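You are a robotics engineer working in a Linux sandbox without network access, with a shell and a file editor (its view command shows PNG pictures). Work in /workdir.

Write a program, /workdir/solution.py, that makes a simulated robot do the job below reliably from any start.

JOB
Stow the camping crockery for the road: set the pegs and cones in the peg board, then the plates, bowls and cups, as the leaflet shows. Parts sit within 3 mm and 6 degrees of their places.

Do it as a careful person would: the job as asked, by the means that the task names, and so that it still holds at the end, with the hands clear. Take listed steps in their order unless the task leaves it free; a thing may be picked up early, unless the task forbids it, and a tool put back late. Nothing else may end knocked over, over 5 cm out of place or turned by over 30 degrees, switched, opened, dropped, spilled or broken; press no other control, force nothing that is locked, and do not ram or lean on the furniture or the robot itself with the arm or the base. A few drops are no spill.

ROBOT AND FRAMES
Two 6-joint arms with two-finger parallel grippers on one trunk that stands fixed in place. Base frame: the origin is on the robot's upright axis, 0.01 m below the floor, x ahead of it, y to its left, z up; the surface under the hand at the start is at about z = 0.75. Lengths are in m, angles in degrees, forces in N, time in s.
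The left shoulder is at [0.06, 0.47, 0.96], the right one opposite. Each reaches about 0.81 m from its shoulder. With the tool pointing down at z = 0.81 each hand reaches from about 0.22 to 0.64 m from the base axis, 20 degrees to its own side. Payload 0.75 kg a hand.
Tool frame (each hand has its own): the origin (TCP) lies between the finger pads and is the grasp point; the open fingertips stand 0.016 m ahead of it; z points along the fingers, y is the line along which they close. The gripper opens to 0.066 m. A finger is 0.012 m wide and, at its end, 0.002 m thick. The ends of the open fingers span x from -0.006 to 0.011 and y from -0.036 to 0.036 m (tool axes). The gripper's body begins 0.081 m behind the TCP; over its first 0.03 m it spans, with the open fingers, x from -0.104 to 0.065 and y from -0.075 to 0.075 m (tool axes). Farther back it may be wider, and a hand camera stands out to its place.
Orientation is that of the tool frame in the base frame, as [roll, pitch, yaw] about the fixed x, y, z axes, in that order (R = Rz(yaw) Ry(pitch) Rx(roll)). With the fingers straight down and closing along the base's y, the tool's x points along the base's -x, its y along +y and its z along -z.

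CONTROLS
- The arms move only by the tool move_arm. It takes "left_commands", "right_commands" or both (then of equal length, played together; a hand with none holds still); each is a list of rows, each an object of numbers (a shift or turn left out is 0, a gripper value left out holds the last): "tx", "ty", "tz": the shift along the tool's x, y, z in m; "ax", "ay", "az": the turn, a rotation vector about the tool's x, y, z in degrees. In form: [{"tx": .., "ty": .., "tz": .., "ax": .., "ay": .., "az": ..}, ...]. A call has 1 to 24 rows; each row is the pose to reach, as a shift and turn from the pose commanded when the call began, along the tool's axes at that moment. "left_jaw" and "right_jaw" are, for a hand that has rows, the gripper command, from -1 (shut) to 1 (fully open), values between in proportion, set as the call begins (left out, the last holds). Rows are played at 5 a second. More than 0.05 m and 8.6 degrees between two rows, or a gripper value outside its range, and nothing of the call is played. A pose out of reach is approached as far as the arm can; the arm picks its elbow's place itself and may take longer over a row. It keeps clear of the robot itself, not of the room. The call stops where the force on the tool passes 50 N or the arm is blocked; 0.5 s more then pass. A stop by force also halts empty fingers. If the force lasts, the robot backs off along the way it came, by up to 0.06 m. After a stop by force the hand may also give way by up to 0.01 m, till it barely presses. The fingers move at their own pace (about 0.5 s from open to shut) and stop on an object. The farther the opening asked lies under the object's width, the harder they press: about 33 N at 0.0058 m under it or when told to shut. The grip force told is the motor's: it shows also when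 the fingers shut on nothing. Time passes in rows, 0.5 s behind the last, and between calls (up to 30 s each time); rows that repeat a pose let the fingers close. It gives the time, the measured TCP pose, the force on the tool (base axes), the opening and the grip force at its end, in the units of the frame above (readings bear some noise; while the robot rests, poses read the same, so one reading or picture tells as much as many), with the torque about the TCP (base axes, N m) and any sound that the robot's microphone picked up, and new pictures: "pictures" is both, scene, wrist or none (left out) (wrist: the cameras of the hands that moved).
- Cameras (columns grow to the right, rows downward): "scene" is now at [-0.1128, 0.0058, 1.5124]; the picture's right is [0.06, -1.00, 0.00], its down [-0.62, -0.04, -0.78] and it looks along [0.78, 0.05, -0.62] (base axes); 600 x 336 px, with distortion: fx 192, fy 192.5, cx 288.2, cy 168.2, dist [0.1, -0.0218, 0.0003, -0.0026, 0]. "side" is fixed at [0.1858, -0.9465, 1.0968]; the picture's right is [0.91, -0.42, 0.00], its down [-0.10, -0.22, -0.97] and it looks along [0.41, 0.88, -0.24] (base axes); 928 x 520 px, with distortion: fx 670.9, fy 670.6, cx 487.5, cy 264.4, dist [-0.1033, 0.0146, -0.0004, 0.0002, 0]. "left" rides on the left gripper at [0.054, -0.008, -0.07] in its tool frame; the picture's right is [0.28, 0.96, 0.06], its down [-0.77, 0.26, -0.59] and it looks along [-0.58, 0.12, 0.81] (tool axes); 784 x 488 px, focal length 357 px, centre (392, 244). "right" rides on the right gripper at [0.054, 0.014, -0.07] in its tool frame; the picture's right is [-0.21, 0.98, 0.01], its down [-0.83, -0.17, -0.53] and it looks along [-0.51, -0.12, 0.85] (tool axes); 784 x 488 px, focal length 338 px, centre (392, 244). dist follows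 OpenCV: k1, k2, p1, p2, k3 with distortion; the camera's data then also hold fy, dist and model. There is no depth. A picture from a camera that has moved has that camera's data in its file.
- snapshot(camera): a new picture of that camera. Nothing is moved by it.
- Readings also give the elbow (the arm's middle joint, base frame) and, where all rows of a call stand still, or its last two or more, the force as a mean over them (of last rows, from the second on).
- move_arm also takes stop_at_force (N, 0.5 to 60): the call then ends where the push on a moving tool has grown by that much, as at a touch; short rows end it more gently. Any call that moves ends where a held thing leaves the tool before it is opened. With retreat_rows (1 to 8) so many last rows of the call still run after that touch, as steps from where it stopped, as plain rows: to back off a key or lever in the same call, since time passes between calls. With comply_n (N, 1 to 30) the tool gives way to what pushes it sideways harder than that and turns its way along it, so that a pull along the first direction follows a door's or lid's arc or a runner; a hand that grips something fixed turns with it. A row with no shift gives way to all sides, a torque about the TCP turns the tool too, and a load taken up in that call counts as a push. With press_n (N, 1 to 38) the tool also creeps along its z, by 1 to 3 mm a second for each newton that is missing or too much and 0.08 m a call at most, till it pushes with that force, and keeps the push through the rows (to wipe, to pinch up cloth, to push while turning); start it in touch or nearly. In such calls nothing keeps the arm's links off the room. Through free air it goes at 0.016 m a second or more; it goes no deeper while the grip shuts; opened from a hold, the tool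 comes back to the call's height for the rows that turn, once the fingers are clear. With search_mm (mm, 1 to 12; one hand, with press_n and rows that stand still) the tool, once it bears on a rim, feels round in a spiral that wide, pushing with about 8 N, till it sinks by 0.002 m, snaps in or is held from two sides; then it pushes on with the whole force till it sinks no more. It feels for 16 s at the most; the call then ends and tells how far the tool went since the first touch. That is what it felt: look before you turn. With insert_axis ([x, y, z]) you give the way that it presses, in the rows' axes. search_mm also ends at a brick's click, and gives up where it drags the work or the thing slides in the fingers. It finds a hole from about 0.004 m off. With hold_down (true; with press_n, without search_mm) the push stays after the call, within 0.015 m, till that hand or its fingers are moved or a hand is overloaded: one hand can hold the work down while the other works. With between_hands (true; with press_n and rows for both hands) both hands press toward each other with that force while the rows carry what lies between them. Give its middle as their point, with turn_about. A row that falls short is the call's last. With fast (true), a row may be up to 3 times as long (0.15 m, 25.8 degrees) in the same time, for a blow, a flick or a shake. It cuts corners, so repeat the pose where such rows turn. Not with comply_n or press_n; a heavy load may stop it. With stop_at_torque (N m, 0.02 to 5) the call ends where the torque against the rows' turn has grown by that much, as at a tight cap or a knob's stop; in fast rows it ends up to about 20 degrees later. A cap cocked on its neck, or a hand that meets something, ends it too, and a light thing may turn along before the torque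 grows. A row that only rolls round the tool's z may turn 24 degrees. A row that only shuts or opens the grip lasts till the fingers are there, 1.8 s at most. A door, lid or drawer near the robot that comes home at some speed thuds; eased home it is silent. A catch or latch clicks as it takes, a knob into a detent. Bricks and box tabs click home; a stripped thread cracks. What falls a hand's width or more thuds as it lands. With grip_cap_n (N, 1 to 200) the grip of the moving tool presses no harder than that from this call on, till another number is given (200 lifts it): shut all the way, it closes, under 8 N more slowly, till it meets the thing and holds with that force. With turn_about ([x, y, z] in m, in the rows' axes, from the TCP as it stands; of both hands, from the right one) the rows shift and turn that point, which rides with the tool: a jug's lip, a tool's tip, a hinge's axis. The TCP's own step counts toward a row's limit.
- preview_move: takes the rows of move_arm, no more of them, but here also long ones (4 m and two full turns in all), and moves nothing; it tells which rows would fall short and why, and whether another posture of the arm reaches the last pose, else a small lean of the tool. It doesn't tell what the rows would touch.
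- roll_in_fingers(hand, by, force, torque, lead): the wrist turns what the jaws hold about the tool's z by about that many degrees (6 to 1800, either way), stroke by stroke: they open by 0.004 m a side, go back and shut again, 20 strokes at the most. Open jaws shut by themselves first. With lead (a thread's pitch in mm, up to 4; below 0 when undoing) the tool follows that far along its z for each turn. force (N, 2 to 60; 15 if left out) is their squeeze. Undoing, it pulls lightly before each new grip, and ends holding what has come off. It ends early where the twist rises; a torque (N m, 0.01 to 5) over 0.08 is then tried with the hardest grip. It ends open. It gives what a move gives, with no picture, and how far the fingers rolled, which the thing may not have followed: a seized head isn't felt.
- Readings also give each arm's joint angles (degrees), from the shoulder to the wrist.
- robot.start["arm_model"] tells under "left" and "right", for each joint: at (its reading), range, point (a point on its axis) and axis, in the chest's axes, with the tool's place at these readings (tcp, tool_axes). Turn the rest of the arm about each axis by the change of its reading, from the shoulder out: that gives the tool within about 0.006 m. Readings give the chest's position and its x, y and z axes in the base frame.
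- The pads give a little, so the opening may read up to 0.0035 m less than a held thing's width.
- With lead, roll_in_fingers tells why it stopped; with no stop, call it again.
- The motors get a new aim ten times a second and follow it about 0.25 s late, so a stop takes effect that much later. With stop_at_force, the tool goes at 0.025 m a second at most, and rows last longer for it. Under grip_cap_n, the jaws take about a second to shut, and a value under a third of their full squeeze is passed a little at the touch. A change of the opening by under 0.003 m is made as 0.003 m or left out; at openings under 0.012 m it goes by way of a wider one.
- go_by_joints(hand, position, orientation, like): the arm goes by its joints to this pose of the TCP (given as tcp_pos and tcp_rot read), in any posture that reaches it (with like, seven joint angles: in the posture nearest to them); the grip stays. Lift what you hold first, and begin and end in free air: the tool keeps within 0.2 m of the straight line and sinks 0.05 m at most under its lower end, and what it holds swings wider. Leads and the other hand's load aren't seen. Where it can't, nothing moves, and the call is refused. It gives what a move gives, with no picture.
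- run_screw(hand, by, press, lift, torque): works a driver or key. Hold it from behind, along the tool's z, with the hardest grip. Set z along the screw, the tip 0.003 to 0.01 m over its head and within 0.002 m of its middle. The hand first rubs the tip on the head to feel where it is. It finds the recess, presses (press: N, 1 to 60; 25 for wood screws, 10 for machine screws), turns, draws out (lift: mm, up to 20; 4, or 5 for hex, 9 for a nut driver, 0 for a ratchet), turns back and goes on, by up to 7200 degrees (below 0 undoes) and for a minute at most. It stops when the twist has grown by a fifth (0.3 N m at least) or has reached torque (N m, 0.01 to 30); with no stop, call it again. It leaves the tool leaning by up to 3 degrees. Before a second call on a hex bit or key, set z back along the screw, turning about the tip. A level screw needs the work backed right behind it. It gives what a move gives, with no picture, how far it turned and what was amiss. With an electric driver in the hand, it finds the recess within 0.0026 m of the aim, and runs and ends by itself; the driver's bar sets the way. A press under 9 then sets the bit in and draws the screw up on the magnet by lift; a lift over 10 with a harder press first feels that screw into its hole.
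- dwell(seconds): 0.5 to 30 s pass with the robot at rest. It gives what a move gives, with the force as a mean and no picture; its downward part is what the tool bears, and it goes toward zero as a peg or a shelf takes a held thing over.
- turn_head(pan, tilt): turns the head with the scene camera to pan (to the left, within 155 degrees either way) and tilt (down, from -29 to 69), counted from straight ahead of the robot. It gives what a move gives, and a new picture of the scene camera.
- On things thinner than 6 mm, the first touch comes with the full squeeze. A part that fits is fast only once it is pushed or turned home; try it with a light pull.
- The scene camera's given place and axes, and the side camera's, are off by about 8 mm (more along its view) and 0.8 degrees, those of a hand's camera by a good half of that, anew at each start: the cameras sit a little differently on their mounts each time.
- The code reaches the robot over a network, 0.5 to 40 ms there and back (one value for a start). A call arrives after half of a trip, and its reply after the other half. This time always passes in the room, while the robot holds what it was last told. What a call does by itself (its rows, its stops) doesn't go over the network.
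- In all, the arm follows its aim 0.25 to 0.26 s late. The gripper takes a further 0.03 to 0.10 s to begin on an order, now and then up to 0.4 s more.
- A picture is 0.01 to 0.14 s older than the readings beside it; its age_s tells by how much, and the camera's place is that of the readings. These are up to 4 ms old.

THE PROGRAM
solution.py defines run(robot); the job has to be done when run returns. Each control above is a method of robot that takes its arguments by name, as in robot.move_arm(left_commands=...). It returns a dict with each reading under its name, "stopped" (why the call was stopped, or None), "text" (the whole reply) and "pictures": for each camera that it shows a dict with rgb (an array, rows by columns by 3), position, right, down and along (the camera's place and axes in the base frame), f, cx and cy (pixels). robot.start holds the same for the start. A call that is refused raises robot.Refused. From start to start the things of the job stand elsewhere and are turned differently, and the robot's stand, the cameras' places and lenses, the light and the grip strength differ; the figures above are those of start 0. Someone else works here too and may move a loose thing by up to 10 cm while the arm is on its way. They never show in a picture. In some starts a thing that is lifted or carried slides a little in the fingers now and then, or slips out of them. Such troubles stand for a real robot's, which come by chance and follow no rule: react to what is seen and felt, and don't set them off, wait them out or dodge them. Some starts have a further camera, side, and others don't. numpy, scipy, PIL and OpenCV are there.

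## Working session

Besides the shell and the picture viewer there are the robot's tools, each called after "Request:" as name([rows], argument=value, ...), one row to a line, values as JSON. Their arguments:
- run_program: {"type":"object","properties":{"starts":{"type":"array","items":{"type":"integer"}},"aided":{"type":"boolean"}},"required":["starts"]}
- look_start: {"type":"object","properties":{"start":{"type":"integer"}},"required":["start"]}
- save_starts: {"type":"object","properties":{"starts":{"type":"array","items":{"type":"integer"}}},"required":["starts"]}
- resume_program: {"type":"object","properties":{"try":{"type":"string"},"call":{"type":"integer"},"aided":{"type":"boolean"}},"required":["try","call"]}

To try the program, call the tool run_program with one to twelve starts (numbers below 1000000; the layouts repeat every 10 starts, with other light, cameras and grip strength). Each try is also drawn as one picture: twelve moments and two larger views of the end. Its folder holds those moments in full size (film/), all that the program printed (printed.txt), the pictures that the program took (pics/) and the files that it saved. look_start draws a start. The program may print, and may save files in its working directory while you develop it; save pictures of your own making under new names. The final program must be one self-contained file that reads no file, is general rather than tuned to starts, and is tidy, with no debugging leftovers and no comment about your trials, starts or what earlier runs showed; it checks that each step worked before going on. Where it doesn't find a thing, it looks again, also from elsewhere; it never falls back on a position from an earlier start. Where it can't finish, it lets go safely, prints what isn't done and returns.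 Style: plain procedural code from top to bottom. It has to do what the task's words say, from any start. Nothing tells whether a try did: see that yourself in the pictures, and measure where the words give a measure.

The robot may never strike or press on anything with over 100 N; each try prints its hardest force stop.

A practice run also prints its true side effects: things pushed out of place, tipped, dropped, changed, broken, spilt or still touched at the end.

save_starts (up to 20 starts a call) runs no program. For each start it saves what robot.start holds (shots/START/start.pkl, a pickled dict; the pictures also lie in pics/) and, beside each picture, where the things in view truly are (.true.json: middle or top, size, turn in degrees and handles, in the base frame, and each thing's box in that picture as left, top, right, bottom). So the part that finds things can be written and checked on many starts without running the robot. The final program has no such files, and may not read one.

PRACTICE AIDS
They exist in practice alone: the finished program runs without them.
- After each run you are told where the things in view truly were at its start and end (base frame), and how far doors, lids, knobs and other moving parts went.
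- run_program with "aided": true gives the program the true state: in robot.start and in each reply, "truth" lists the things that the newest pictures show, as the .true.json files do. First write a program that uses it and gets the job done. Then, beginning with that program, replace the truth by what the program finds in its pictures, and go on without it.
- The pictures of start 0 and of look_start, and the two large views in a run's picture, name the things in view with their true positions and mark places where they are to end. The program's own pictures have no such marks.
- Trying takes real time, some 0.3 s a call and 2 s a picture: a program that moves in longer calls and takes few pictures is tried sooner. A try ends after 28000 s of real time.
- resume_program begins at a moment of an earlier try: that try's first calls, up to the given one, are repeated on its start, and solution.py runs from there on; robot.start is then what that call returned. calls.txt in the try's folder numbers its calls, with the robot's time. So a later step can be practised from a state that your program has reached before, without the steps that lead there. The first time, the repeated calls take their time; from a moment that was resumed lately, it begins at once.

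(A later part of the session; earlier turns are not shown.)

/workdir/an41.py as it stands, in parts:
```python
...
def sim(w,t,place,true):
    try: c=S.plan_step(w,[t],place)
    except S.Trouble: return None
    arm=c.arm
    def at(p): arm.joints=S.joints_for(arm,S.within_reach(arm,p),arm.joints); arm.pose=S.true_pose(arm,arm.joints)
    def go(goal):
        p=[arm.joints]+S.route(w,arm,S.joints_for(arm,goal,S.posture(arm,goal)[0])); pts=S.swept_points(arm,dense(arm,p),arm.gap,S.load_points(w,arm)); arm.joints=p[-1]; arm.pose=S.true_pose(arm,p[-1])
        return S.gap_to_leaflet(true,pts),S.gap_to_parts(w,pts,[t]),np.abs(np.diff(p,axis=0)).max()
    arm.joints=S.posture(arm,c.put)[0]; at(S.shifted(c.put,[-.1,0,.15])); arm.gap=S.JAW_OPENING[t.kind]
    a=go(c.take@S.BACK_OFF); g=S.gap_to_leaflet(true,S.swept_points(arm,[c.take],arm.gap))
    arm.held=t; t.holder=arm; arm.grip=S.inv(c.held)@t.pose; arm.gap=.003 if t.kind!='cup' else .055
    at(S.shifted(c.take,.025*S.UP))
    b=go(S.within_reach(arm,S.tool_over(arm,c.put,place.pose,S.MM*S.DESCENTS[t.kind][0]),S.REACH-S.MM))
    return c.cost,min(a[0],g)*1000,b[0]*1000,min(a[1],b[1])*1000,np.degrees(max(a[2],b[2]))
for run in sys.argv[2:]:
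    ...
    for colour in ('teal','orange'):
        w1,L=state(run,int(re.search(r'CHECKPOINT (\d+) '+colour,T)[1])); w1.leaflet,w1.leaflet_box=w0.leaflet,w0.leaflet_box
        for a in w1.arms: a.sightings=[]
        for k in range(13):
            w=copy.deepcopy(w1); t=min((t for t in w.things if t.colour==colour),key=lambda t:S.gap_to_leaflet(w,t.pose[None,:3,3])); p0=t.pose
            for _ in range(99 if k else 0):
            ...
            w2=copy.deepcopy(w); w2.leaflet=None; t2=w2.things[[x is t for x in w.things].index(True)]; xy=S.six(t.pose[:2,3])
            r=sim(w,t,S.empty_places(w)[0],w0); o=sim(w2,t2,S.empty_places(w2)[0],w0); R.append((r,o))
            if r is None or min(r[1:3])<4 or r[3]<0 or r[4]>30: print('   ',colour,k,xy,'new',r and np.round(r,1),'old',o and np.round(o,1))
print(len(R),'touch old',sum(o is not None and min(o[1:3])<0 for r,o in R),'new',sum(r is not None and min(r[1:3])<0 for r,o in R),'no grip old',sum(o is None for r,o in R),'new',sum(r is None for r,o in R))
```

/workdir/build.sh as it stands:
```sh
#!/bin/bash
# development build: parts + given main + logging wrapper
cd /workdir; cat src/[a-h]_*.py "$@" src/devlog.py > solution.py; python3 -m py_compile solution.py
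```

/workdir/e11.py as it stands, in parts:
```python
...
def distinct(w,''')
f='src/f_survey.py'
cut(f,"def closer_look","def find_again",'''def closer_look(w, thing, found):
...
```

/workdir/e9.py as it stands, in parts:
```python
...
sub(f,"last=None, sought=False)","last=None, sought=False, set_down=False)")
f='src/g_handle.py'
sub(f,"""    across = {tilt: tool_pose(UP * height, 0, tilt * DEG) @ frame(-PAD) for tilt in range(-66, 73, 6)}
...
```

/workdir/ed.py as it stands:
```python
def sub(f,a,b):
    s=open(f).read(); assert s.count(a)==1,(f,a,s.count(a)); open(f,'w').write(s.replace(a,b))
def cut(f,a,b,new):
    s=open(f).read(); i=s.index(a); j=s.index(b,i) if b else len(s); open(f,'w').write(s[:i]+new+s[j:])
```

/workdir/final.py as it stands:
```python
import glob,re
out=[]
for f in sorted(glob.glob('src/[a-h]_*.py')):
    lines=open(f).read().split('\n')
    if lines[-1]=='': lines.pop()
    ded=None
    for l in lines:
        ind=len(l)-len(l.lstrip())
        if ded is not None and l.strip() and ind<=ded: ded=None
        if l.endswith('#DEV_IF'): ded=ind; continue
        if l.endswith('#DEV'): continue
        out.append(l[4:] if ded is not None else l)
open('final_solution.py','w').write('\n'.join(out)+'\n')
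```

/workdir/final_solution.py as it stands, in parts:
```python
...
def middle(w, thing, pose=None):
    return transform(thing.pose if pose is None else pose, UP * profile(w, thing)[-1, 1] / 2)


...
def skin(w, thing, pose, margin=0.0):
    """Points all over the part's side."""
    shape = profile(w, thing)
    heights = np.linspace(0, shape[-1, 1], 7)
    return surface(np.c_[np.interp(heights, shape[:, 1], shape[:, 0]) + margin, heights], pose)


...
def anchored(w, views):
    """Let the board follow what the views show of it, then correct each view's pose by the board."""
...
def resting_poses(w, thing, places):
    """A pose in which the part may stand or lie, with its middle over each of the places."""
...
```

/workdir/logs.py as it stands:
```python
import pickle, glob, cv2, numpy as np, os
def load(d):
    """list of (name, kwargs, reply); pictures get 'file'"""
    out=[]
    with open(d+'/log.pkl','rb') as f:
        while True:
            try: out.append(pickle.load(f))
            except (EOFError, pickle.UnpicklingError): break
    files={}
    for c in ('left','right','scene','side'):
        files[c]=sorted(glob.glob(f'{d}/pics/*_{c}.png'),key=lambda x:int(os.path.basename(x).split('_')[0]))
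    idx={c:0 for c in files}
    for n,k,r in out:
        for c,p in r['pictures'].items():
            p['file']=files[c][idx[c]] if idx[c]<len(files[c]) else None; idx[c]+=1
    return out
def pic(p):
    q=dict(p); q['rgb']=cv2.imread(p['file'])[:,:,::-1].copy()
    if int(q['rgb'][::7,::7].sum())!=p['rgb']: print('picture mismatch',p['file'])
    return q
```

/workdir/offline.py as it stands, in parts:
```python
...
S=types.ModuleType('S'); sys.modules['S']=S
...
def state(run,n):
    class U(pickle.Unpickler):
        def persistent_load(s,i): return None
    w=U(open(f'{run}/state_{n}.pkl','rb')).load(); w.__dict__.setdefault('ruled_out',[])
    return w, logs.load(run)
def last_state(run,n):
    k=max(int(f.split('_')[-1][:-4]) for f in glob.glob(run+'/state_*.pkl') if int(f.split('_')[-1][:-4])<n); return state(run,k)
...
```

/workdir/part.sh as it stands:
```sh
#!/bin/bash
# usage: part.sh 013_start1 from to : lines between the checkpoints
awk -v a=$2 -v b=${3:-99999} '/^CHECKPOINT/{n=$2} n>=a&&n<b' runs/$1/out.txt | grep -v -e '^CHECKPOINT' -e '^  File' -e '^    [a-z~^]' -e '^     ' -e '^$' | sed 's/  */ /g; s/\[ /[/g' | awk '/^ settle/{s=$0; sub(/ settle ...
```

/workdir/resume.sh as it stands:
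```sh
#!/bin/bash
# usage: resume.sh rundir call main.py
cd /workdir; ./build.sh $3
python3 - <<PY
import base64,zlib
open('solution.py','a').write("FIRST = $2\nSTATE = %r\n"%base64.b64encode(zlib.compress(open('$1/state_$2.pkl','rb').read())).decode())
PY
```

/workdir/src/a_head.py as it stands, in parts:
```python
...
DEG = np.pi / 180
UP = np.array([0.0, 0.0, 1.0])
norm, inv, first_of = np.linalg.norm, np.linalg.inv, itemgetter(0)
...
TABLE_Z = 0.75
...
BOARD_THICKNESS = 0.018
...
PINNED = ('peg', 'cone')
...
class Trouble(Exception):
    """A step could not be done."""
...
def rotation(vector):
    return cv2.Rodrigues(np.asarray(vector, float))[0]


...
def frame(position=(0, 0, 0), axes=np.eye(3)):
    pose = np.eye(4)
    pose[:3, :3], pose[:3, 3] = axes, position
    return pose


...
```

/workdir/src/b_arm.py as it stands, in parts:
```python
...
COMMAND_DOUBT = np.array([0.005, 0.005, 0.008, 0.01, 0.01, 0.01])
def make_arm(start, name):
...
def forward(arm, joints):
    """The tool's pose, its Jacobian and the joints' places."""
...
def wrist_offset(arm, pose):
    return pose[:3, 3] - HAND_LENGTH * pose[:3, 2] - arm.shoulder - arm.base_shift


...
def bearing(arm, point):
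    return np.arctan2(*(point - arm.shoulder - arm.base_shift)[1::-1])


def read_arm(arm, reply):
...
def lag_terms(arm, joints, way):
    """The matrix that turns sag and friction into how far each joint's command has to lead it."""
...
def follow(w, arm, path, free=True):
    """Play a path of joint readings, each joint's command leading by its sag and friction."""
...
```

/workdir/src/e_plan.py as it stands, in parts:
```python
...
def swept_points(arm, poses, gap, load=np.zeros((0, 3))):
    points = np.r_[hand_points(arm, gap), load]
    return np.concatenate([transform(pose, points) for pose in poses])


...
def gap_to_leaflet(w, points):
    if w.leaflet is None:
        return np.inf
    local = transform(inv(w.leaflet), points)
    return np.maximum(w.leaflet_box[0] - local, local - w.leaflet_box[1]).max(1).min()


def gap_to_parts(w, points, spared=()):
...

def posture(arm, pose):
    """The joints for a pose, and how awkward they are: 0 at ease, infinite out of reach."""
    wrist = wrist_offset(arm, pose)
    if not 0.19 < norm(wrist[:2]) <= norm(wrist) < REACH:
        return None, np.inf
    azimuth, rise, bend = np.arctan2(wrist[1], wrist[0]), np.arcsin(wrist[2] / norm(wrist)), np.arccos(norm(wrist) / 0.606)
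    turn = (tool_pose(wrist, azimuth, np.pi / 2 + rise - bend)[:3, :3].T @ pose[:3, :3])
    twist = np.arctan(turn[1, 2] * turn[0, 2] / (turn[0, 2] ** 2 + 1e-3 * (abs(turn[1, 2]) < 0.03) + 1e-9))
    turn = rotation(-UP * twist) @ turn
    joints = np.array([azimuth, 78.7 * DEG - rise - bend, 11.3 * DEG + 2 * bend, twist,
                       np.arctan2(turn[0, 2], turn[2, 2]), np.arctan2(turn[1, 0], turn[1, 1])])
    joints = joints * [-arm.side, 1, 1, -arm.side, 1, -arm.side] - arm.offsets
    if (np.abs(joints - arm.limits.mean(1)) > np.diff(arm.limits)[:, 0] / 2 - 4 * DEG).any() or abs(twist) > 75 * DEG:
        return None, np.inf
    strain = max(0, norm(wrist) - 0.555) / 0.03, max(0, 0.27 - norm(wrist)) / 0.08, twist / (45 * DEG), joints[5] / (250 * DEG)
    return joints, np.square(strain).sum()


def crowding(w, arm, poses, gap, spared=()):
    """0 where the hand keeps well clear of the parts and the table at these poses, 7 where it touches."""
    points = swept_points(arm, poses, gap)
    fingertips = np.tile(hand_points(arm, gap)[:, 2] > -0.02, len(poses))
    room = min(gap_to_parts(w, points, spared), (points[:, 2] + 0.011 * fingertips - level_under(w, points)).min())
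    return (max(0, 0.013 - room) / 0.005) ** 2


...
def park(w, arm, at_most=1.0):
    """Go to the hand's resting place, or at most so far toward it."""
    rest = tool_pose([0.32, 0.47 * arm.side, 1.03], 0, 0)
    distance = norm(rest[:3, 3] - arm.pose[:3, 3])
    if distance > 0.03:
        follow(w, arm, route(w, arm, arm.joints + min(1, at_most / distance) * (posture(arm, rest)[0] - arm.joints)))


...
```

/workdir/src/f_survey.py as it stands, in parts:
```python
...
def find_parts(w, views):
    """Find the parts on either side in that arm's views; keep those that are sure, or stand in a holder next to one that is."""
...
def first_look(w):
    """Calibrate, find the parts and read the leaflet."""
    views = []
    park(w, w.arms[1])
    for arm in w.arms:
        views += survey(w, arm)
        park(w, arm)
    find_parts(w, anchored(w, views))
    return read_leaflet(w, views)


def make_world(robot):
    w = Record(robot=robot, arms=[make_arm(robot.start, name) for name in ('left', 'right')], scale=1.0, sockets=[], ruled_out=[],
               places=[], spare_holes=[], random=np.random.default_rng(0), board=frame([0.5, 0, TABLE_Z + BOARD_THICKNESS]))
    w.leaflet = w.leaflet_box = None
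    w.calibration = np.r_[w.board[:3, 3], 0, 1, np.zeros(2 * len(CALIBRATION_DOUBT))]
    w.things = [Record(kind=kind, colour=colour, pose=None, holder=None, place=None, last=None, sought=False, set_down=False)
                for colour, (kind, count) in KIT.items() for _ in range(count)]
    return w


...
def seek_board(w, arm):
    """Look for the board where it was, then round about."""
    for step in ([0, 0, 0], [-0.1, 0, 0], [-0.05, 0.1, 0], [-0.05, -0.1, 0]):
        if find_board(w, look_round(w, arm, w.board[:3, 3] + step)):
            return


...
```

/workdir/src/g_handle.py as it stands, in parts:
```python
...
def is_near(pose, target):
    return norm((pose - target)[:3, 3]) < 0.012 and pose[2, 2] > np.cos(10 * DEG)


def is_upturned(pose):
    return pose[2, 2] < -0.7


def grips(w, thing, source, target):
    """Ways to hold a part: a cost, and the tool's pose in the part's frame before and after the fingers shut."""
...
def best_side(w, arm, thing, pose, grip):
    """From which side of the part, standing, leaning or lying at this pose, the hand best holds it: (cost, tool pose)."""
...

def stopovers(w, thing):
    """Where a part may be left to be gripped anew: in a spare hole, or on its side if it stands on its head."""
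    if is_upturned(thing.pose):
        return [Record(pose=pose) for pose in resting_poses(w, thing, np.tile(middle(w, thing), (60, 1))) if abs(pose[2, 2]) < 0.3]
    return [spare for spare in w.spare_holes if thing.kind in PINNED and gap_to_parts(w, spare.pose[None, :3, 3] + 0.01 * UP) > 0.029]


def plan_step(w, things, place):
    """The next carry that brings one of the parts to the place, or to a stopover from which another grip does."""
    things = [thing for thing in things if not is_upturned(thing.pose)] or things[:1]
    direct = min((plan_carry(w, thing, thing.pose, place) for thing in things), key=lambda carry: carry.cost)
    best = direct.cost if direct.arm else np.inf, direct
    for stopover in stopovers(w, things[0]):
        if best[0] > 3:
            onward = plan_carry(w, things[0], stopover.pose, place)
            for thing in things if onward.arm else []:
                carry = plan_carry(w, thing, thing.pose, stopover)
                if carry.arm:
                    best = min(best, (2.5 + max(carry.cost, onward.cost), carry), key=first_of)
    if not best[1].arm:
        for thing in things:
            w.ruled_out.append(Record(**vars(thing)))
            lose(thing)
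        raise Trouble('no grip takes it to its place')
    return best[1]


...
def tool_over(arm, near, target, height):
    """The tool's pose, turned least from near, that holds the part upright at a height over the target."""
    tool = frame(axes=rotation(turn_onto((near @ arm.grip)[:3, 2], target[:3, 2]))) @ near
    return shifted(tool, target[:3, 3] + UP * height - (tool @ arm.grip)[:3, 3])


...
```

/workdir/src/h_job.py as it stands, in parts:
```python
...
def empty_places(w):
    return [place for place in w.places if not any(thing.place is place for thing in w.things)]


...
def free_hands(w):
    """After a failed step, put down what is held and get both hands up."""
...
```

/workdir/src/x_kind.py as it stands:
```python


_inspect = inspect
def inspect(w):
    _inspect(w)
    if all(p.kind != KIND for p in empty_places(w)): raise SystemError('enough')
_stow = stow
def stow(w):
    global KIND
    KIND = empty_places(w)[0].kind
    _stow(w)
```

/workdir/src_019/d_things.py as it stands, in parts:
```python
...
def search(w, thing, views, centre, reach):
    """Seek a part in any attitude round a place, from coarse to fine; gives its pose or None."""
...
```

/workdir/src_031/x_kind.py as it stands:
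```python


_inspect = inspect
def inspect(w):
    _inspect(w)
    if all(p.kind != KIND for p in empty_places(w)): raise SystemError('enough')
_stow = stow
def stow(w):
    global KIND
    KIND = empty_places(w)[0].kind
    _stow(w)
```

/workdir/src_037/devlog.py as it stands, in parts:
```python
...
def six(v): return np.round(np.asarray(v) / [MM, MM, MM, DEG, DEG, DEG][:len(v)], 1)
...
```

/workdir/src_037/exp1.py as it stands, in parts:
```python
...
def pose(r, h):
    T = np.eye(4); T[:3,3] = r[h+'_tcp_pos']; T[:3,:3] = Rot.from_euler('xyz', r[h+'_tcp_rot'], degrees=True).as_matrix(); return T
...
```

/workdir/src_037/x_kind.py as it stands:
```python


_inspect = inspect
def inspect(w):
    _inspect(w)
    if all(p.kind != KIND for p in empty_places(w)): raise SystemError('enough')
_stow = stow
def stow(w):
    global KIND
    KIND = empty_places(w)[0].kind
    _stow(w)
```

```bash
cd /workdir && for s in 71 61; do grep -E "leaflet|TROUBLE|again|CARRY.*orange|REST orange|Error" runs/038_start$s/out.txt | cut -c1-150; done
```

```text
leaflet 7 [718.5 -72.1 745.1   1.5  29.   -5.9] [174.3 222.5 321.9]
CARRY 483 orange (4, 2) right direct cost 0.3 from [ 637.  -324.5  744.8] tilt 20 cpu 0.1
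  REST orange [1.4 2.  0.7] lean 0.1 board [ 6.   2.5 -0.6]
CARRY 509 orange (4, 2) right direct cost 0.3 from [ 527.8 -140.   764.9] tilt 20 cpu 0.0
  REST orange [-0.2  0.8  0.6] lean 0.1 board [ 5.9  2.5 -0.5]
CARRY 542 orange (4, 2) right direct cost 0.9 from [ 775.  -435.   745.2] tilt 28 cpu 0.1
  REST orange [-0.9 -0.2 -0.5] lean 0.2 board [ 5.9  2.7 -0.5]
leaflet 7 [719.4 -71.  745.9   1.6  29.   -6.2] [175.3 223.8 323.8]
CARRY 559 orange (4, 2) right direct cost 0.3 from [ 637.  -323.9  746.4] tilt 21 cpu 0.1
  REST orange [-0.1  0.7  0.9] lean 0.1 board [ 3.1 -3.1 -0.3]
CARRY 595 orange (4, 2) right direct cost 0.9 from [ 775.2 -434.8  746. ] tilt 28 cpu 0.1
  REST orange [-0.3  0.4  0.3] lean 0.4 board [ 2.9 -3.1 -0.2]
```

```bash
cd /workdir && cat src/x_kind.py > src/x_graft.py && cat >> src/x_graft.py <<'E'
_stow2 = stow
def stow(w):
    for arm in w.arms:
        read_arm(arm, w.robot.start)
        arm.command = forward(arm, arm.joints + lag_terms(arm, arm.joints, 0 * arm.way) @ arm.lag)[0]
        arm.doubt[:6, :6] += np.diag((3 * COMMAND_DOUBT) ** 2)
    free_hands(w)
    for arm in w.arms:
        seek_board(w, arm)
    _stow2(w)
E
./resume.sh runs/038_start71 542 src/x_graft.py; sed -n 492,498p runs/037_start71/calls.txt
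```

```text
492 751.5 s move_arm
493 756.0 s move_arm
494 756.0 s snapshot
495 758.9 s move_arm
496 760.0 s move_arm
497 765.5 s move_arm
498 767.2 s move_arm
```

Request:
resume_program(try="037_start71", call=495)

```text
start 71: the program ran to its end; ended at 882 s after 74 calls; force stops 0; side effects: none; picture: runs/039_start71/film.png
truly, at the start (base frame, m): 
truly, at the end (base frame, m): 

real time 91 cpu 6
```

```bash
cd /workdir && ./part.sh 039_start71 0 | grep -v -e check -e cand | cut -c1-170 | head -40
```

```text
 board 547 26 15.925098918038623 [-0.8 -1.7 0. 0. 0. 0. ]
 board 556 24 8.994410057261941 [-0. -0.1 0. 0. 0. 0. ]
CARRY 556 orange (4, 2) right direct cost 0.9 from [775. -435. 745.2] tilt 28 cpu 0.1
 before grip 559 [0.1 5.9 -0.6 0. 0. 0. ] 0.19 0.00
TROUBLE 559 Stowing the orange bowl at column 5, row 3: it is not where it was.
 closer 568 [822.4 -370.4 745.2] [-0. 0. 1.] 1 0.480
 gives 574 [821.8 -370.2 745.8] [-0. 0. 1.] 1 0.548
 again 574 orange [46.7 64.8 -18.3] [-0. 0. 1.]
 adopt orange [821.8 -370.2 745.8] [-0. 0. 1.] 1 0.548
CARRY 574 orange (4, 2) right direct cost 3.7 from [821.8 -370.2 745.8] tilt 45 cpu 0.1
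 before grip 578 [-0.1 -0.9 0.2 0.1 0.1 0. ] 0.88 0.57s[0.1 0.1 -0.1]
 shut 580 [2.4] 33.2 [-0.4 -0.9 -3.7 -0.2 0.4 -0.1]
 held 586 [-0.2 0.2 1.6 -0.8 -0.2 -0.1] 0.95 0.74 3+7[-0.2 -0.2 0. ] 0+3[0.1 -0. 0.5] [2.4]
 at [-1.3 0.2 86.1] lean 1.0 [3.8]s[-1. 0.4 50.3]s[-0.1 -0.8 -1.9]s[0.7 -1. -1.6]s[0.4 -1.2 -0.6] d[19.] [0.2 -1. ] [19.1] d[8.4] [-0. 0.4] [8.6] d[3.8] [-0.2 0.6] [4.2]
 held 595 [1. 1.6 1.6 1.5 -1.1 0.6] 0.89 0.67 3+7[0. -0.2 -0. ] 0+2[0.2 -0.2 0.7] [2.4]
 at [-0.2 0.6 3.4] lean 2.0 [2.2]
 put 602 0.99 0.78 3+7[-0.1 0.1 -0. ] 3+6[0.2 -0.1 0. ]
 REST orange [-0.7 -0.7 -0. ] lean 0.1 board [5. 1.6 0. ]
 board 609 20 6.977541940084389 [-0.6 -0. 0. 0. 0. 0. ]
 board 616 20 11.991836339561974 [-0.1 -0.2 0. 0. 0. 0. ]
Traceback (most recent call last):
SystemError: enough
```

```bash
cd /workdir && python3 - <<'E'
import sys; sys.argv=['x','0']
exec(open('an41.py').read().split('for run in sys.argv')[0])
w1,L=state('runs/039_start71',559)
for a in w1.arms: a.sightings=[]
for xy in [(.8218,-.3702),(.83,-.36),(.80,-.35),(.85,-.38)]:
    out=[]
    for use in (1,0):
        w=copy.deepcopy(w1); t=[t for t in w.things if t.pose is None][0]; t.pose=S.frame([*xy,.7458])
        if not use: w.leaflet=None
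        r=sim(w,t,S.empty_places(w)[0],w1); out.append(r and np.round(r,1))
    print(xy,'bowl gap %.0f'%(1000*S.gap_to_leaflet(w1,S.skin(w,t,S.frame([*xy,.7458])))),'new',out[0],'old',out[1])
import glob,cv2
F=sorted(glob.glob('runs/039_start71/film/[01]*.png')); a,b=cv2.imread(F[0],0),cv2.imread(F[-1],0)
cv2.imwrite('v/a.png',cv2.resize(np.dstack([a,a,b])[20:220,130:580],None,fx=1.6,fy=1.6))
E
```

```text
Traceback (most recent call last):
  File "<stdin>", line 3, in <module>
  File "/workdir/offline.py", line 50, in state
    w=U(open(f'{run}/state_{n}.pkl','rb')).load(); w.__dict__.setdefault('ruled_out',[])
        ~~~~^^^^^^^^^^^^^^^^^^^^^^^^^^^^^
FileNotFoundError: [Errno 2] No such file or directory: 'runs/039_start71/state_559.pkl'
```

View /workdir/v/a.png

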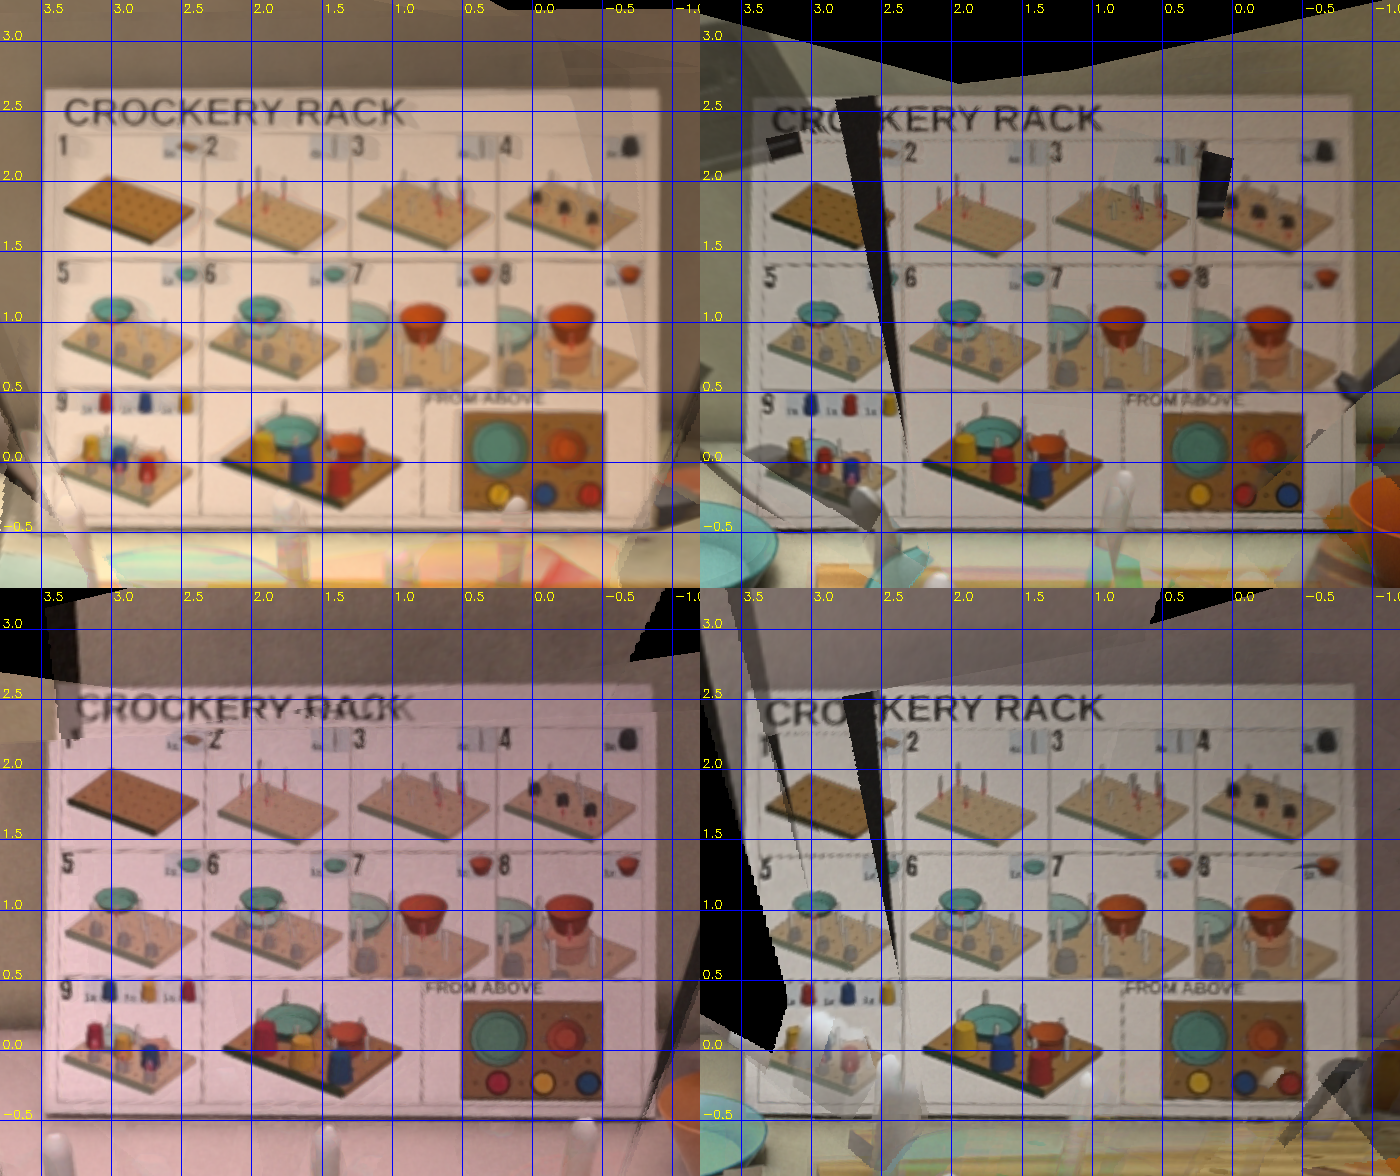

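```bash
cd /workdir && python3 - <<'E'
import sys; sys.argv=['x','0']
exec(open('an41.py').read().split('for run in sys.argv')[0])
w1,L=last_state('runs/039_start71',565)
for a in w1.arms: a.sightings=[]
for xy in [(.8218,-.3702),(.83,-.36),(.80,-.35),(.85,-.38),(.875,-.435)]:
    out=[]
    for use in (1,0):
        w=copy.deepcopy(w1); t=[t for t in w.things if t.pose is None][0]; t.pose=S.frame([*xy,.7458])
        if not use: w.leaflet=None
        r=sim(w,t,S.empty_places(w)[0],w1); out.append(r and np.round(r,1))
    print(xy,'bowl gap %.0f'%(1000*S.gap_to_leaflet(w1,S.skin(w,t,S.frame([*xy,.7458])))),'new',out[0],'old',out[1])
import glob,cv2
F=sorted(glob.glob('runs/039_start71/film/[01]*.png')); a,b=cv2.imread(F[0],0),cv2.imread(F[-1],0)
cv2.imwrite('v/c.png',cv2.resize(np.dstack([a,a,b])[20:220,130:580],None,fx=1.4,fy=1.4))
E
```

```text
(0.8218, -0.3702) bowl gap 14 new [ 3.8 46.7 15.3 14.2 11.1] old [  3.8  22.5 -40.9  16.8   4.4]
(0.83, -0.36) bowl gap 3 new [ 4.5 41.1  5.3  5.3 12.7] old [  4.5  17.5 -47.9  16.    4.3]
(0.8, -0.35) bowl gap -4 new [ 2.3 27.5 -3.  -3.  10.4] old [  2.3  25.9 -37.9  15.8   5.4]
(0.85, -0.38) bowl gap 21 new [ 5.6 34.4 22.5 18.   9.5] old [  5.6  10.5 -52.3  15.5   4.8]
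(0.875, -0.435) bowl gap 73 new None old None
```

View /workdir/v/c.png

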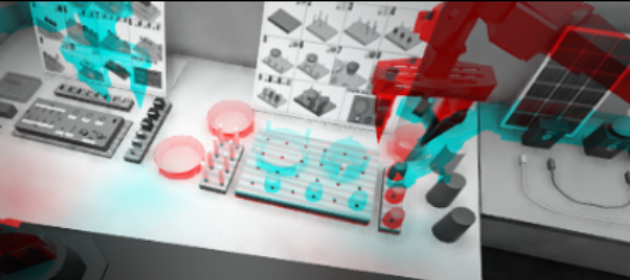

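```bash
cd /workdir && sed -i 's/key=lambda t:S.gap_to_leaflet(w,t.pose\[None,:3,3\]))/key=lambda t:-t.pose[0,3])/; s/for k in range(13)/for k in range(25)/' an41.py && export OMP_NUM_THREADS=1 OPENBLAS_NUM_THREADS=1; cd /workdir; python3 an41.py 0 026_start30 031_start51 031_start42 031_start43 026_start34 > v/o1.txt 2>&1 & python3 an41.py 1 026_start35 026_start36 031_start47 026_start38 031_start49 > v/o2.txt 2>&1; wait; cat v/o1.txt v/o2.txt | sed 's/single view.*//; s/  */ /g' | cut -c1-130
```

```text
026_start30 foot [ 735. -247.1] [757.3 165.9] 
031_start51 foot [ 692.9 -292. ] [749.3 148.4] 
 teal 20 [744.7 206.3] new [ 0.9 64.7 -1.7 -1.7 7.6] old [ 0.9 64.7 -1.7 26.8 7.8]
 orange 3 [ 860. -427.8] new None old None
 orange 6 [ 776.4 -355.6] new [ 1.5 30.3 4. 4. 10.2] old [ 1.5 30.3 -19.2 15.7 6.3]
031_start42 foot [ 726.4 -281. ] [774.4 166.6] 
031_start43 foot [ 756.1 -144.6] [745. 239.5] 
 orange 4 [ 798.8 -268.6] new None old None
 orange 6 [ 799. -274.3] new None old None
026_start34 foot [ 731.9 -241.1] [746.6 199.5] 
250 touch old 12 new 1 no grip old 3 new 3
026_start35 foot [ 754.8 -186.5] [735.1 237. ] 
 orange 24 [ 840.4 -313.2] new None old None
026_start36 foot [ 741.3 -262. ] [770.2 185.9] 
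 orange 2 [ 874.7 -344.2] new None old None
 orange 6 [ 876.1 -322.9] new None old None
 orange 8 [ 839.6 -339. ] new None old None
 orange 10 [ 857.4 -377.6] new None old None
 orange 14 [ 834.4 -341.3] new None old None
 orange 15 [ 799.8 -307. ] new [ 4.6 45.8 1.1 1.1 9.7] old [ 4.6 42.5 -10. 14.6 5.5]
 orange 16 [ 836. -367.5] new None old None
 orange 19 [ 835.2 -339.8] new None old None
031_start47 foot [ 729.9 -282.3] [753.5 130.5] 
 teal 23 [827.8 225.7] new None old None
 orange 6 [ 866.1 -396.6] new None old None
 orange 13 [ 835.2 -349.5] new None old None
 orange 14 [ 830.5 -332.8] new None old None
 orange 18 [ 753.9 -328.9] new [ 1. 48.2 3.6 3.6 7.7] old [ 1. 48.2 3.6 15.4 4.4]
 orange 20 [ 838. -391.1] new None old None
 orange 22 [ 865.7 -411.8] new None old None
026_start38 foot [ 722.7 -241.3] [760.4 150.1] 
 teal 1 [736.8 195.3] new [ 0.9 69.5 2.2 2.2 8.4] old [ 0.9 69.5 2.2 17.2 8.4]
 orange 6 [ 887.1 -400.4] new None old None
 orange 7 [ 877.9 -354.9] new None old None
 orange 8 [ 877. -416.9] new None old None
 orange 13 [ 863.2 -427. ] new None old None
 orange 14 [ 830.1 -297.2] new None old None
 orange 18 [ 837.5 -354.9] new None old None
 orange 19 [ 867.3 -329.9] new None old None
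 orange 24 [ 845.5 -405.3] new None old None
031_start49 foot [ 727.1 -317.8] [777.3 96.8] 
 teal 13 [793.5 170.5] new None old None
 orange 1 [ 774.6 -368.1] new [ 1.7 39.4 0.4 0.4 10. ] old [ 1.7 39.4 -10.4 14.3 5.9]
 orange 6 [ 840.7 -442. ] new None old None
 orange 16 [ 864.9 -397.7] new None old None
250 touch old 18 new 0 no grip old 25 new 25
```

```bash
cd /workdir && python3 - <<'E'
from ed import sub,cut
cut('src/g_handle.py','def stopovers(w, thing):','def plan_step','''def stopovers(w, thing):
    """Where a part may be left to be gripped anew: on its side if it stands on its head, in a spare hole, or where its likes stood."""
    if is_upturned(thing.pose):
        return [Record(pose=pose) for pose in resting_poses(w, thing, np.tile(middle(w, thing), (60, 1))) if abs(pose[2, 2]) < 0.3]
    if thing.kind in PINNED:
        return [spare for spare in w.spare_holes if gap_to_parts(w, spare.pose[None, :3, 3] + 0.01 * UP) > 0.029]
    return [spot for spot in w.table_spots if spot.kind == thing.kind and not is_near(thing.pose, spot.pose)
            and gap_to_parts(w, skin(w, thing, spot.pose), [thing]) > 0.004]


''')
sub('src/f_survey.py','''    find_parts(w, anchored(w, views))
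''','''    find_parts(w, anchored(w, views))
    w.table_spots = [Record(kind=thing.kind, pose=thing.pose) for thing in w.things if thing.pose is not None]
''')
cut('src/f_survey.py','    w = Record(robot=robot','    w.calibration = np','''    w = Record(robot=robot, arms=[make_arm(robot.start, name) for name in ('left', 'right')], random=np.random.default_rng(0),
               board=frame([0.5, 0, TABLE_Z + BOARD_THICKNESS]), scale=1.0, leaflet=None, leaflet_box=None,
               places=[], spare_holes=[], table_spots=[], sockets=[], ruled_out=[])
''')
sub('an41.py',"w1.leaflet,w1.leaflet_box=w0.leaflet,w0.leaflet_box","w1.leaflet,w1.leaflet_box=w0.leaflet,w0.leaflet_box; w1.table_spots=[S.Record(kind=t.kind,pose=t.pose) for t in w0.things if t.pose is not None]")
sub('an41.py',"S.tool_over(arm,c.put,place.pose","S.tool_over(arm,c.put,c.place.pose")
sub('an41.py',"np.degrees(max(a[2],b[2]))","np.degrees(max(a[2],b[2])),c.place is not place")
sub('an41.py',"o=sim(w2,t2,S.empty_places(w2)[0],w0);","o=None; d=min(S.norm((t2.pose[:3,3]-a.shoulder)[:2]) for a in w.arms);")
sub('an41.py',"if r is None or min(r[1:3])<4 or r[3]<0 or r[4]>30: print('   ',colour,k,xy,'new',r and np.round(r,1),'old',o and np.round(o,1))","if r is None or r[5] or r[4]>30: print('   ',colour,k,xy,'%.3f'%d,r and np.round(r,1))")
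E
export OMP_NUM_THREADS=1 OPENBLAS_NUM_THREADS=1; python3 an41.py 0 026_start30 031_start51 031_start42 031_start43 026_start34 > v/o1.txt 2>&1 & python3 an41.py 1 026_start35 026_start36 031_start47 026_start38 031_start49 > v/o2.txt 2>&1; wait; cat v/o1.txt v/o2.txt | sed 's/foot.*//; s/  */ /g' | cut -c1-130
```

```text
026_start30 
031_start51 
 orange 3 [ 860. -427.8] 0.801 None
031_start42 
031_start43 
 orange 4 [ 798.8 -268.6] 0.766 None
 orange 6 [ 799. -274.3] 0.765 None
026_start34 
250 touch old 0 new 1 no grip old 250 new 3
026_start35 
 orange 24 [ 840.4 -313.2] 0.796 None
026_start36 
 orange 2 [ 874.7 -344.2] 0.824 None
 orange 6 [ 876.1 -322.9] 0.829 None
 orange 8 [ 839.6 -339. ] 0.791 None
 orange 10 [ 857.4 -377.6] 0.803 None
 orange 14 [ 834.4 -341.3] 0.785 None
 orange 16 [ 836. -367.5] 0.783 None
 orange 19 [ 835.2 -339.8] 0.786 None
031_start47 
 teal 23 [827.8 225.7] 0.806 None
 orange 6 [ 866.1 -396.6] 0.810 None
 orange 13 [ 835.2 -349.5] 0.785 None
 orange 14 [ 830.5 -332.8] 0.783 None
 orange 20 [ 838. -391.1] 0.782 None
 orange 22 [ 865.7 -411.8] 0.808 None
026_start38 
 orange 6 [ 887.1 -400.4] 0.830 None
 orange 7 [ 877.9 -354.9] 0.826 None
 orange 8 [ 877. -416.9] 0.819 None
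 orange 13 [ 863.2 -427. ] 0.804 None
 orange 14 [ 830.1 -297.2] 0.789 None
 orange 18 [ 837.5 -354.9] 0.786 None
 orange 19 [ 867.3 -329.9] 0.819 None
 orange 24 [ 845.5 -405.3] 0.788 None
031_start49 
 teal 13 [793.5 170.5] 0.792 None
 orange 6 [ 840.7 -442. ] 0.781 None
 orange 16 [ 864.9 -397.7] 0.808 None
250 touch old 0 new 0 no grip old 250 new 25
```

```bash
cd /workdir && python3 - <<'E'
from offline import *
import re
for run,xy in (('runs/031_start43',(.7988,-.2686)),('runs/031_start47',(.838,-.391)),('runs/031_start51',(.8218,-.3702))):
    T=open(run+'/out.txt').read(); w,L=state(run,int(re.search(r'CHECKPOINT (\d+) orange',T)[1])); w.leaflet=None
    t=max((t for t in w.things if t.colour=='orange'),key=lambda t:t.pose[0,3]); t.pose=S.frame([*xy,t.pose[2,3]]); arm=w.arms[1]; place=S.empty_places(w)[0]
    print(run,'shoulder',arm.shoulder,'table %.3f'%t.pose[2,3])
    for c,loose,shut in S.grips(w,t,t.pose,place.pose)[6:]:
        tool=S.frame(t.pose[:3,3],S.rotation(S.UP*S.bearing(arm,t.pose[:3,3])))@loose
        print('  %.1f'%c,'tilt %.0f'%np.degrees(np.arccos(-tool[2,2])),'wrist %.3f'%S.norm(S.wrist_offset(arm,tool)),'lowest %.0f'%(1000*(S.swept_points(arm,[tool],.02)[:,2].min()-t.pose[2,3])),'take %.1f put %.1f'%(S.best_side(w,arm,t,t.pose,loose)[0],S.best_side(w,arm,t,place.pose,shut)[0]))
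E
```

```text
runs/031_start43 shoulder [ 0.06 -0.47  0.96] table 0.749
  1.3 tilt 36 wrist 0.605 lowest 21 take inf put 0.3
  1.3 tilt 36 wrist 0.605 lowest 21 take inf put 0.3
  2.9 tilt 44 wrist 0.584 lowest 20 take 25.6 put 0.3
  2.9 tilt 44 wrist 0.584 lowest 20 take 28.7 put 0.3
  4.0 tilt 52 wrist 0.566 lowest 20 take 8.0 put 0.3
  4.0 tilt 52 wrist 0.566 lowest 20 take 14.8 put 0.3
  5.0 tilt 60 wrist 0.553 lowest 12 take 39.5 put 0.3
  5.0 tilt 60 wrist 0.553 lowest 12 take 49.5 put 0.3
runs/031_start47 shoulder [ 0.06 -0.47  0.96] table 0.738
  1.3 tilt 36 wrist 0.617 lowest 25 take inf put 0.1
  1.3 tilt 36 wrist 0.617 lowest 25 take inf put 0.1
  2.9 tilt 44 wrist 0.596 lowest 24 take inf put 0.1
  2.9 tilt 44 wrist 0.596 lowest 24 take inf put 0.1
  4.0 tilt 52 wrist 0.579 lowest 24 take inf put 0.1
  4.0 tilt 52 wrist 0.579 lowest 24 take inf put 0.1
  5.0 tilt 60 wrist 0.566 lowest 16 take inf put 0.1
  5.0 tilt 60 wrist 0.566 lowest 16 take inf put 0.1
runs/031_start51 shoulder [ 0.06 -0.47  0.96] table 0.745
  1.3 tilt 36 wrist 0.601 lowest 26 take inf put 0.1
  1.3 tilt 36 wrist 0.601 lowest 26 take inf put 0.1
  2.9 tilt 44 wrist 0.580 lowest 26 take 1.1 put 0.1
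  2.9 tilt 44 wrist 0.580 lowest 26 take 1.1 put 0.1
  4.0 tilt 52 wrist 0.562 lowest 26 take 2.0 put 0.1
  4.0 tilt 52 wrist 0.562 lowest 26 take 1.8 put 0.1
  5.0 tilt 60 wrist 0.549 lowest 18 take 6.3 put 0.1
  5.0 tilt 60 wrist 0.549 lowest 18 take 9.2 put 0.1
```

```bash
cd /workdir && cat > an42.py <<'E'
from offline import *
import re,inspect
src=open('src/e_plan.py').read(); i=src.index('def posture'); j=src.index('    if (np.abs(joints - arm.limits')
exec(src[i:j].replace('def posture','def raw')+'    return joints,0\n',S.__dict__)
for run,xy in (('runs/031_start43',(.7988,-.2686)),('runs/031_start47',(.838,-.391))):
    T=open(run+'/out.txt').read(); w,L=state(run,int(re.search(r'CHECKPOINT (\d+) orange',T)[1])); w.leaflet=None
    t=max((t for t in w.things if t.colour=='orange'),key=lambda t:t.pose[0,3]); t.pose=S.frame([*xy,t.pose[2,3]]); arm=w.arms[1]; place=S.empty_places(w)[0]
    print(run,np.degrees(arm.limits).round().tolist(),[(x.colour,S.six(x.pose[:2,3])) for x in w.things if not x.place])
    for c,loose,shut in S.grips(w,t,t.pose,place.pose)[8::2]:
        for turn in (0,7,-14):
            tool=S.frame(t.pose[:3,3],S.rotation(S.UP*(turn*S.DEG+S.bearing(arm,t.pose[:3,3]))))@loose; j=S.raw(arm,tool)[0]; jb=S.raw(arm,tool@S.BACK_OFF)[0]
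            if j is not None: print('  tilt %.0f'%np.degrees(np.arccos(-tool[2,2])),turn,np.degrees(j).round(),'back',np.degrees(jb).round(),'%.1f %.1f'%(S.posture(arm,tool)[1],S.posture(arm,tool@S.BACK_OFF)[1]),'crowd',['%.1f'%S.crowding(w,arm,[p],.02,[t]) for p in (tool,tool@S.BACK_OFF)])
E
python3 an42.py
```

```text
runs/031_start43 [[-175.0, 175.0], [-104.0, 70.0], [2.0, 178.0], [-175.0, 175.0], [-105.0, 126.0], [-175.0, 175.0]] [('orange', array([ 694.2, -211.4])), ('orange', array([ 798.8, -268.6])), ('red', array([ 548.3, -314.9])), ('yellow', array([ 638.7, -327.4])), ('blue', array([ 335.1, -194.7]))]
  tilt 44 0 [ 15.  66.  43.   0.  28. -91.] back [ 15.  54.  61.  -0.  23. -91.] 1.0 0.1 crowd ['16.4', '0.6']
  tilt 44 7 [  13.   66.   42.   14.   30. -109.] back [  12.   54.   60.   17.   24. -114.] inf 0.3 crowd ['16.4', '0.6']
  tilt 44 -14 [ 19.  69.  36. -23.  35. -58.] back [ 20.  56.  56. -29.  30. -51.] inf 0.5 crowd ['4.4', '0.0']
  tilt 52 0 [ 15.  63.  53.  -1.  13. -90.] back [ 15.  52.  70.  -2.   7. -89.] 0.3 0.1 crowd ['35.9', '13.4']
  tilt 52 7 [  12.   63.   53.   31.   15. -127.] back [  12.   52.   69.   50.   11. -146.] 0.9 1.5 crowd ['43.1', '15.9']
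  tilt 52 -14 [ 20.  65.  48. -44.  23. -37.] back [ 21.  54.  66. -58.  20. -22.] 1.5 1.7 crowd ['6.1', '1.4']
  tilt 60 0 [ 15.  62.  60.   6.  -1. -96.] back [ 15.  52.  76.   3.  -8. -94.] 0.2 0.1 crowd ['39.3', '25.8']
  tilt 60 7 [ 12.  62.  59. -79.  -7. -16.] back [ 11.  52.  76. -48. -11. -48.] inf 1.2 crowd ['46.6', '30.7']
  tilt 60 -14 [ 20.  64.  55. -83.  18.   2.] back [  22.   54.   72.   78.  -18. -157.] inf inf crowd ['5.8', '3.3']
runs/031_start47 [[-175.0, 175.0], [-104.0, 70.0], [2.0, 178.0], [-175.0, 175.0], [-105.0, 126.0], [-175.0, 175.0]] [('orange', array([ 662.4, -289.9])), ('orange', array([ 838., -391.])), ('red', array([ 481.5, -338. ])), ('yellow', array([ 568.5, -375.2])), ('blue', array([ 274.9, -224.2]))]
  tilt 52 0 [  6.  67.  45.  -2.  16. -87.] back [  6.  55.  65.  -3.   9. -86.] inf 0.1 crowd ['0.0', '0.0']
  tilt 52 7 [   3.   68.   44.   25.   18. -118.] back [   3.   56.   64.   42.   13. -136.] inf 1.2 crowd ['0.0', '0.0']
  tilt 52 -14 [ 11.  70.  39. -39.  26. -41.] back [ 12.  58.  59. -54.  21. -24.] inf 1.4 crowd ['4.5', '0.1']
  tilt 60 0 [  6.  66.  53.  -3.   2. -86.] back [  6.  55.  71.   2.  -6. -91.] inf 0.1 crowd ['0.0', '0.0']
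  tilt 60 7 [   3.   66.   52.   81.    9. -174.] back [  3.  56.  70. -56.  -9. -38.] inf 1.5 crowd ['0.0', '0.0']
  tilt 60 -14 [ 11.  69.  47. -75.  19.  -5.] back [  13.   57.   66.   82.  -17. -160.] inf inf crowd ['1.6', '4.5']
```

```bash
cd /workdir && cat > src/x_limit.py <<'E'


def first_look(w):
    arm = w.arms[1]
    park(w, arm)
    def to(j, n): follow(w, arm, list(np.linspace(arm.joints, DEG * np.array(j), n + 1)[1:]))
    to([4, 30, 85, 0, -15, 0], 24)
    for elbow in (55, 45):
        to([4, 62, elbow, 0, -20, 0], 16)
        for s in (65, 67, 68, 69, 69.7, 70.5):
            try: to([4, s, elbow, 0, -20, 0], 5)
            except Trouble as t: print(t)
            print(elbow, s, arm.joints / DEG, arm.pose[:3, 3], arm.force)
    to([4, 30, 85, 0, -15, 0], 24)
    raise Trouble('test over')
E
./build.sh src/x_limit.py
```

```text
(no output)
```

Request:
run_program(starts=[11])

```text
start 11: the program ran to its end; ended at 50 s after 19 calls; force stops 0; side effects: none; picture: runs/040_start11/film.png
truly, at the start (base frame, m): 
truly, at the end (base frame, m): 
Not stowed: everything.
real time 27 cpu 0
```

```bash
cd /workdir && cat runs/040_start11/out.txt | sed 's/  */ /g' | cut -c1-150 | head -24; python3 final.py; cp final_solution.py solution.py
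```

```text
55 65 [ 4.1 65.5 54.57 0.4 -19.4 -0.42] [ 0.81 -0.42 0.84] [-18.1 -1.2 4.7]
55 67 [ 4.07 66.69 54.35 0.31 -19.8 0.11] [ 0.81 -0.42 0.83] [-12.8 -1.8 10.5]
55 68 [ 4.13 67.01 54.13 0.73 -20.39 -0.78] [ 0.81 -0.42 0.83] [-13.6 -1.3 15.1]
55 69 [ 4.08 67.31 53.74 0.23 -20.34 -0.58] [ 0.81 -0.42 0.83] [-11.3 -0.7 20.7]
55 69.7 [ 4.1 67.49 53.41 0.49 -20.32 -0.72] [ 0.81 -0.42 0.83] [-3.2 -1.5 22.7]
STOP 9 None ['row 3 (row 3: joint 2 at its end (1 is at the shoulder); short by 0.011 m and 1.0 degrees)'] [65.9] [ 811.6 -416.5 829.3] 21.0
the arm did not get there
55 70.5 [ 4.09 67.55 53.7 0.23 -21.21 -0.78] [ 0.81 -0.42 0.83] [13.8 1.3 21.1]
45 65 [ 3.81 64.93 46.47 -0.4 -20.32 0.21] [ 0.83 -0.42 0.92] [23.5 1.4 -6.7]
45 67 [ 3.98 68.41 45.19 0.02 -20.13 0.41] [ 0.83 -0.42 0.88] [-19.8 -1. 4. ]
45 68 [ 4. 67.48 45.23 0.19 -19.83 -0.22] [ 0.83 -0.42 0.89] [21.5 1.1 -8.6]
45 69 [ 4.02 69.36 45.22 0.1 -20.42 0.11] [ 0.83 -0.42 0.87] [-9.8 -1. 4.3]
45 69.7 [ 4.02 69.86 45.2 0.58 -19.82 -0.9 ] [ 0.83 -0.42 0.86] [-12.4 -1.7 4.6]
45 70.5 [ 4.01 70.39 45.23 0.2 -20.29 -0.11] [ 0.83 -0.42 0.86] [-3.9 0.5 2.8]
Stopped: test over.
Not stowed: everything.
```

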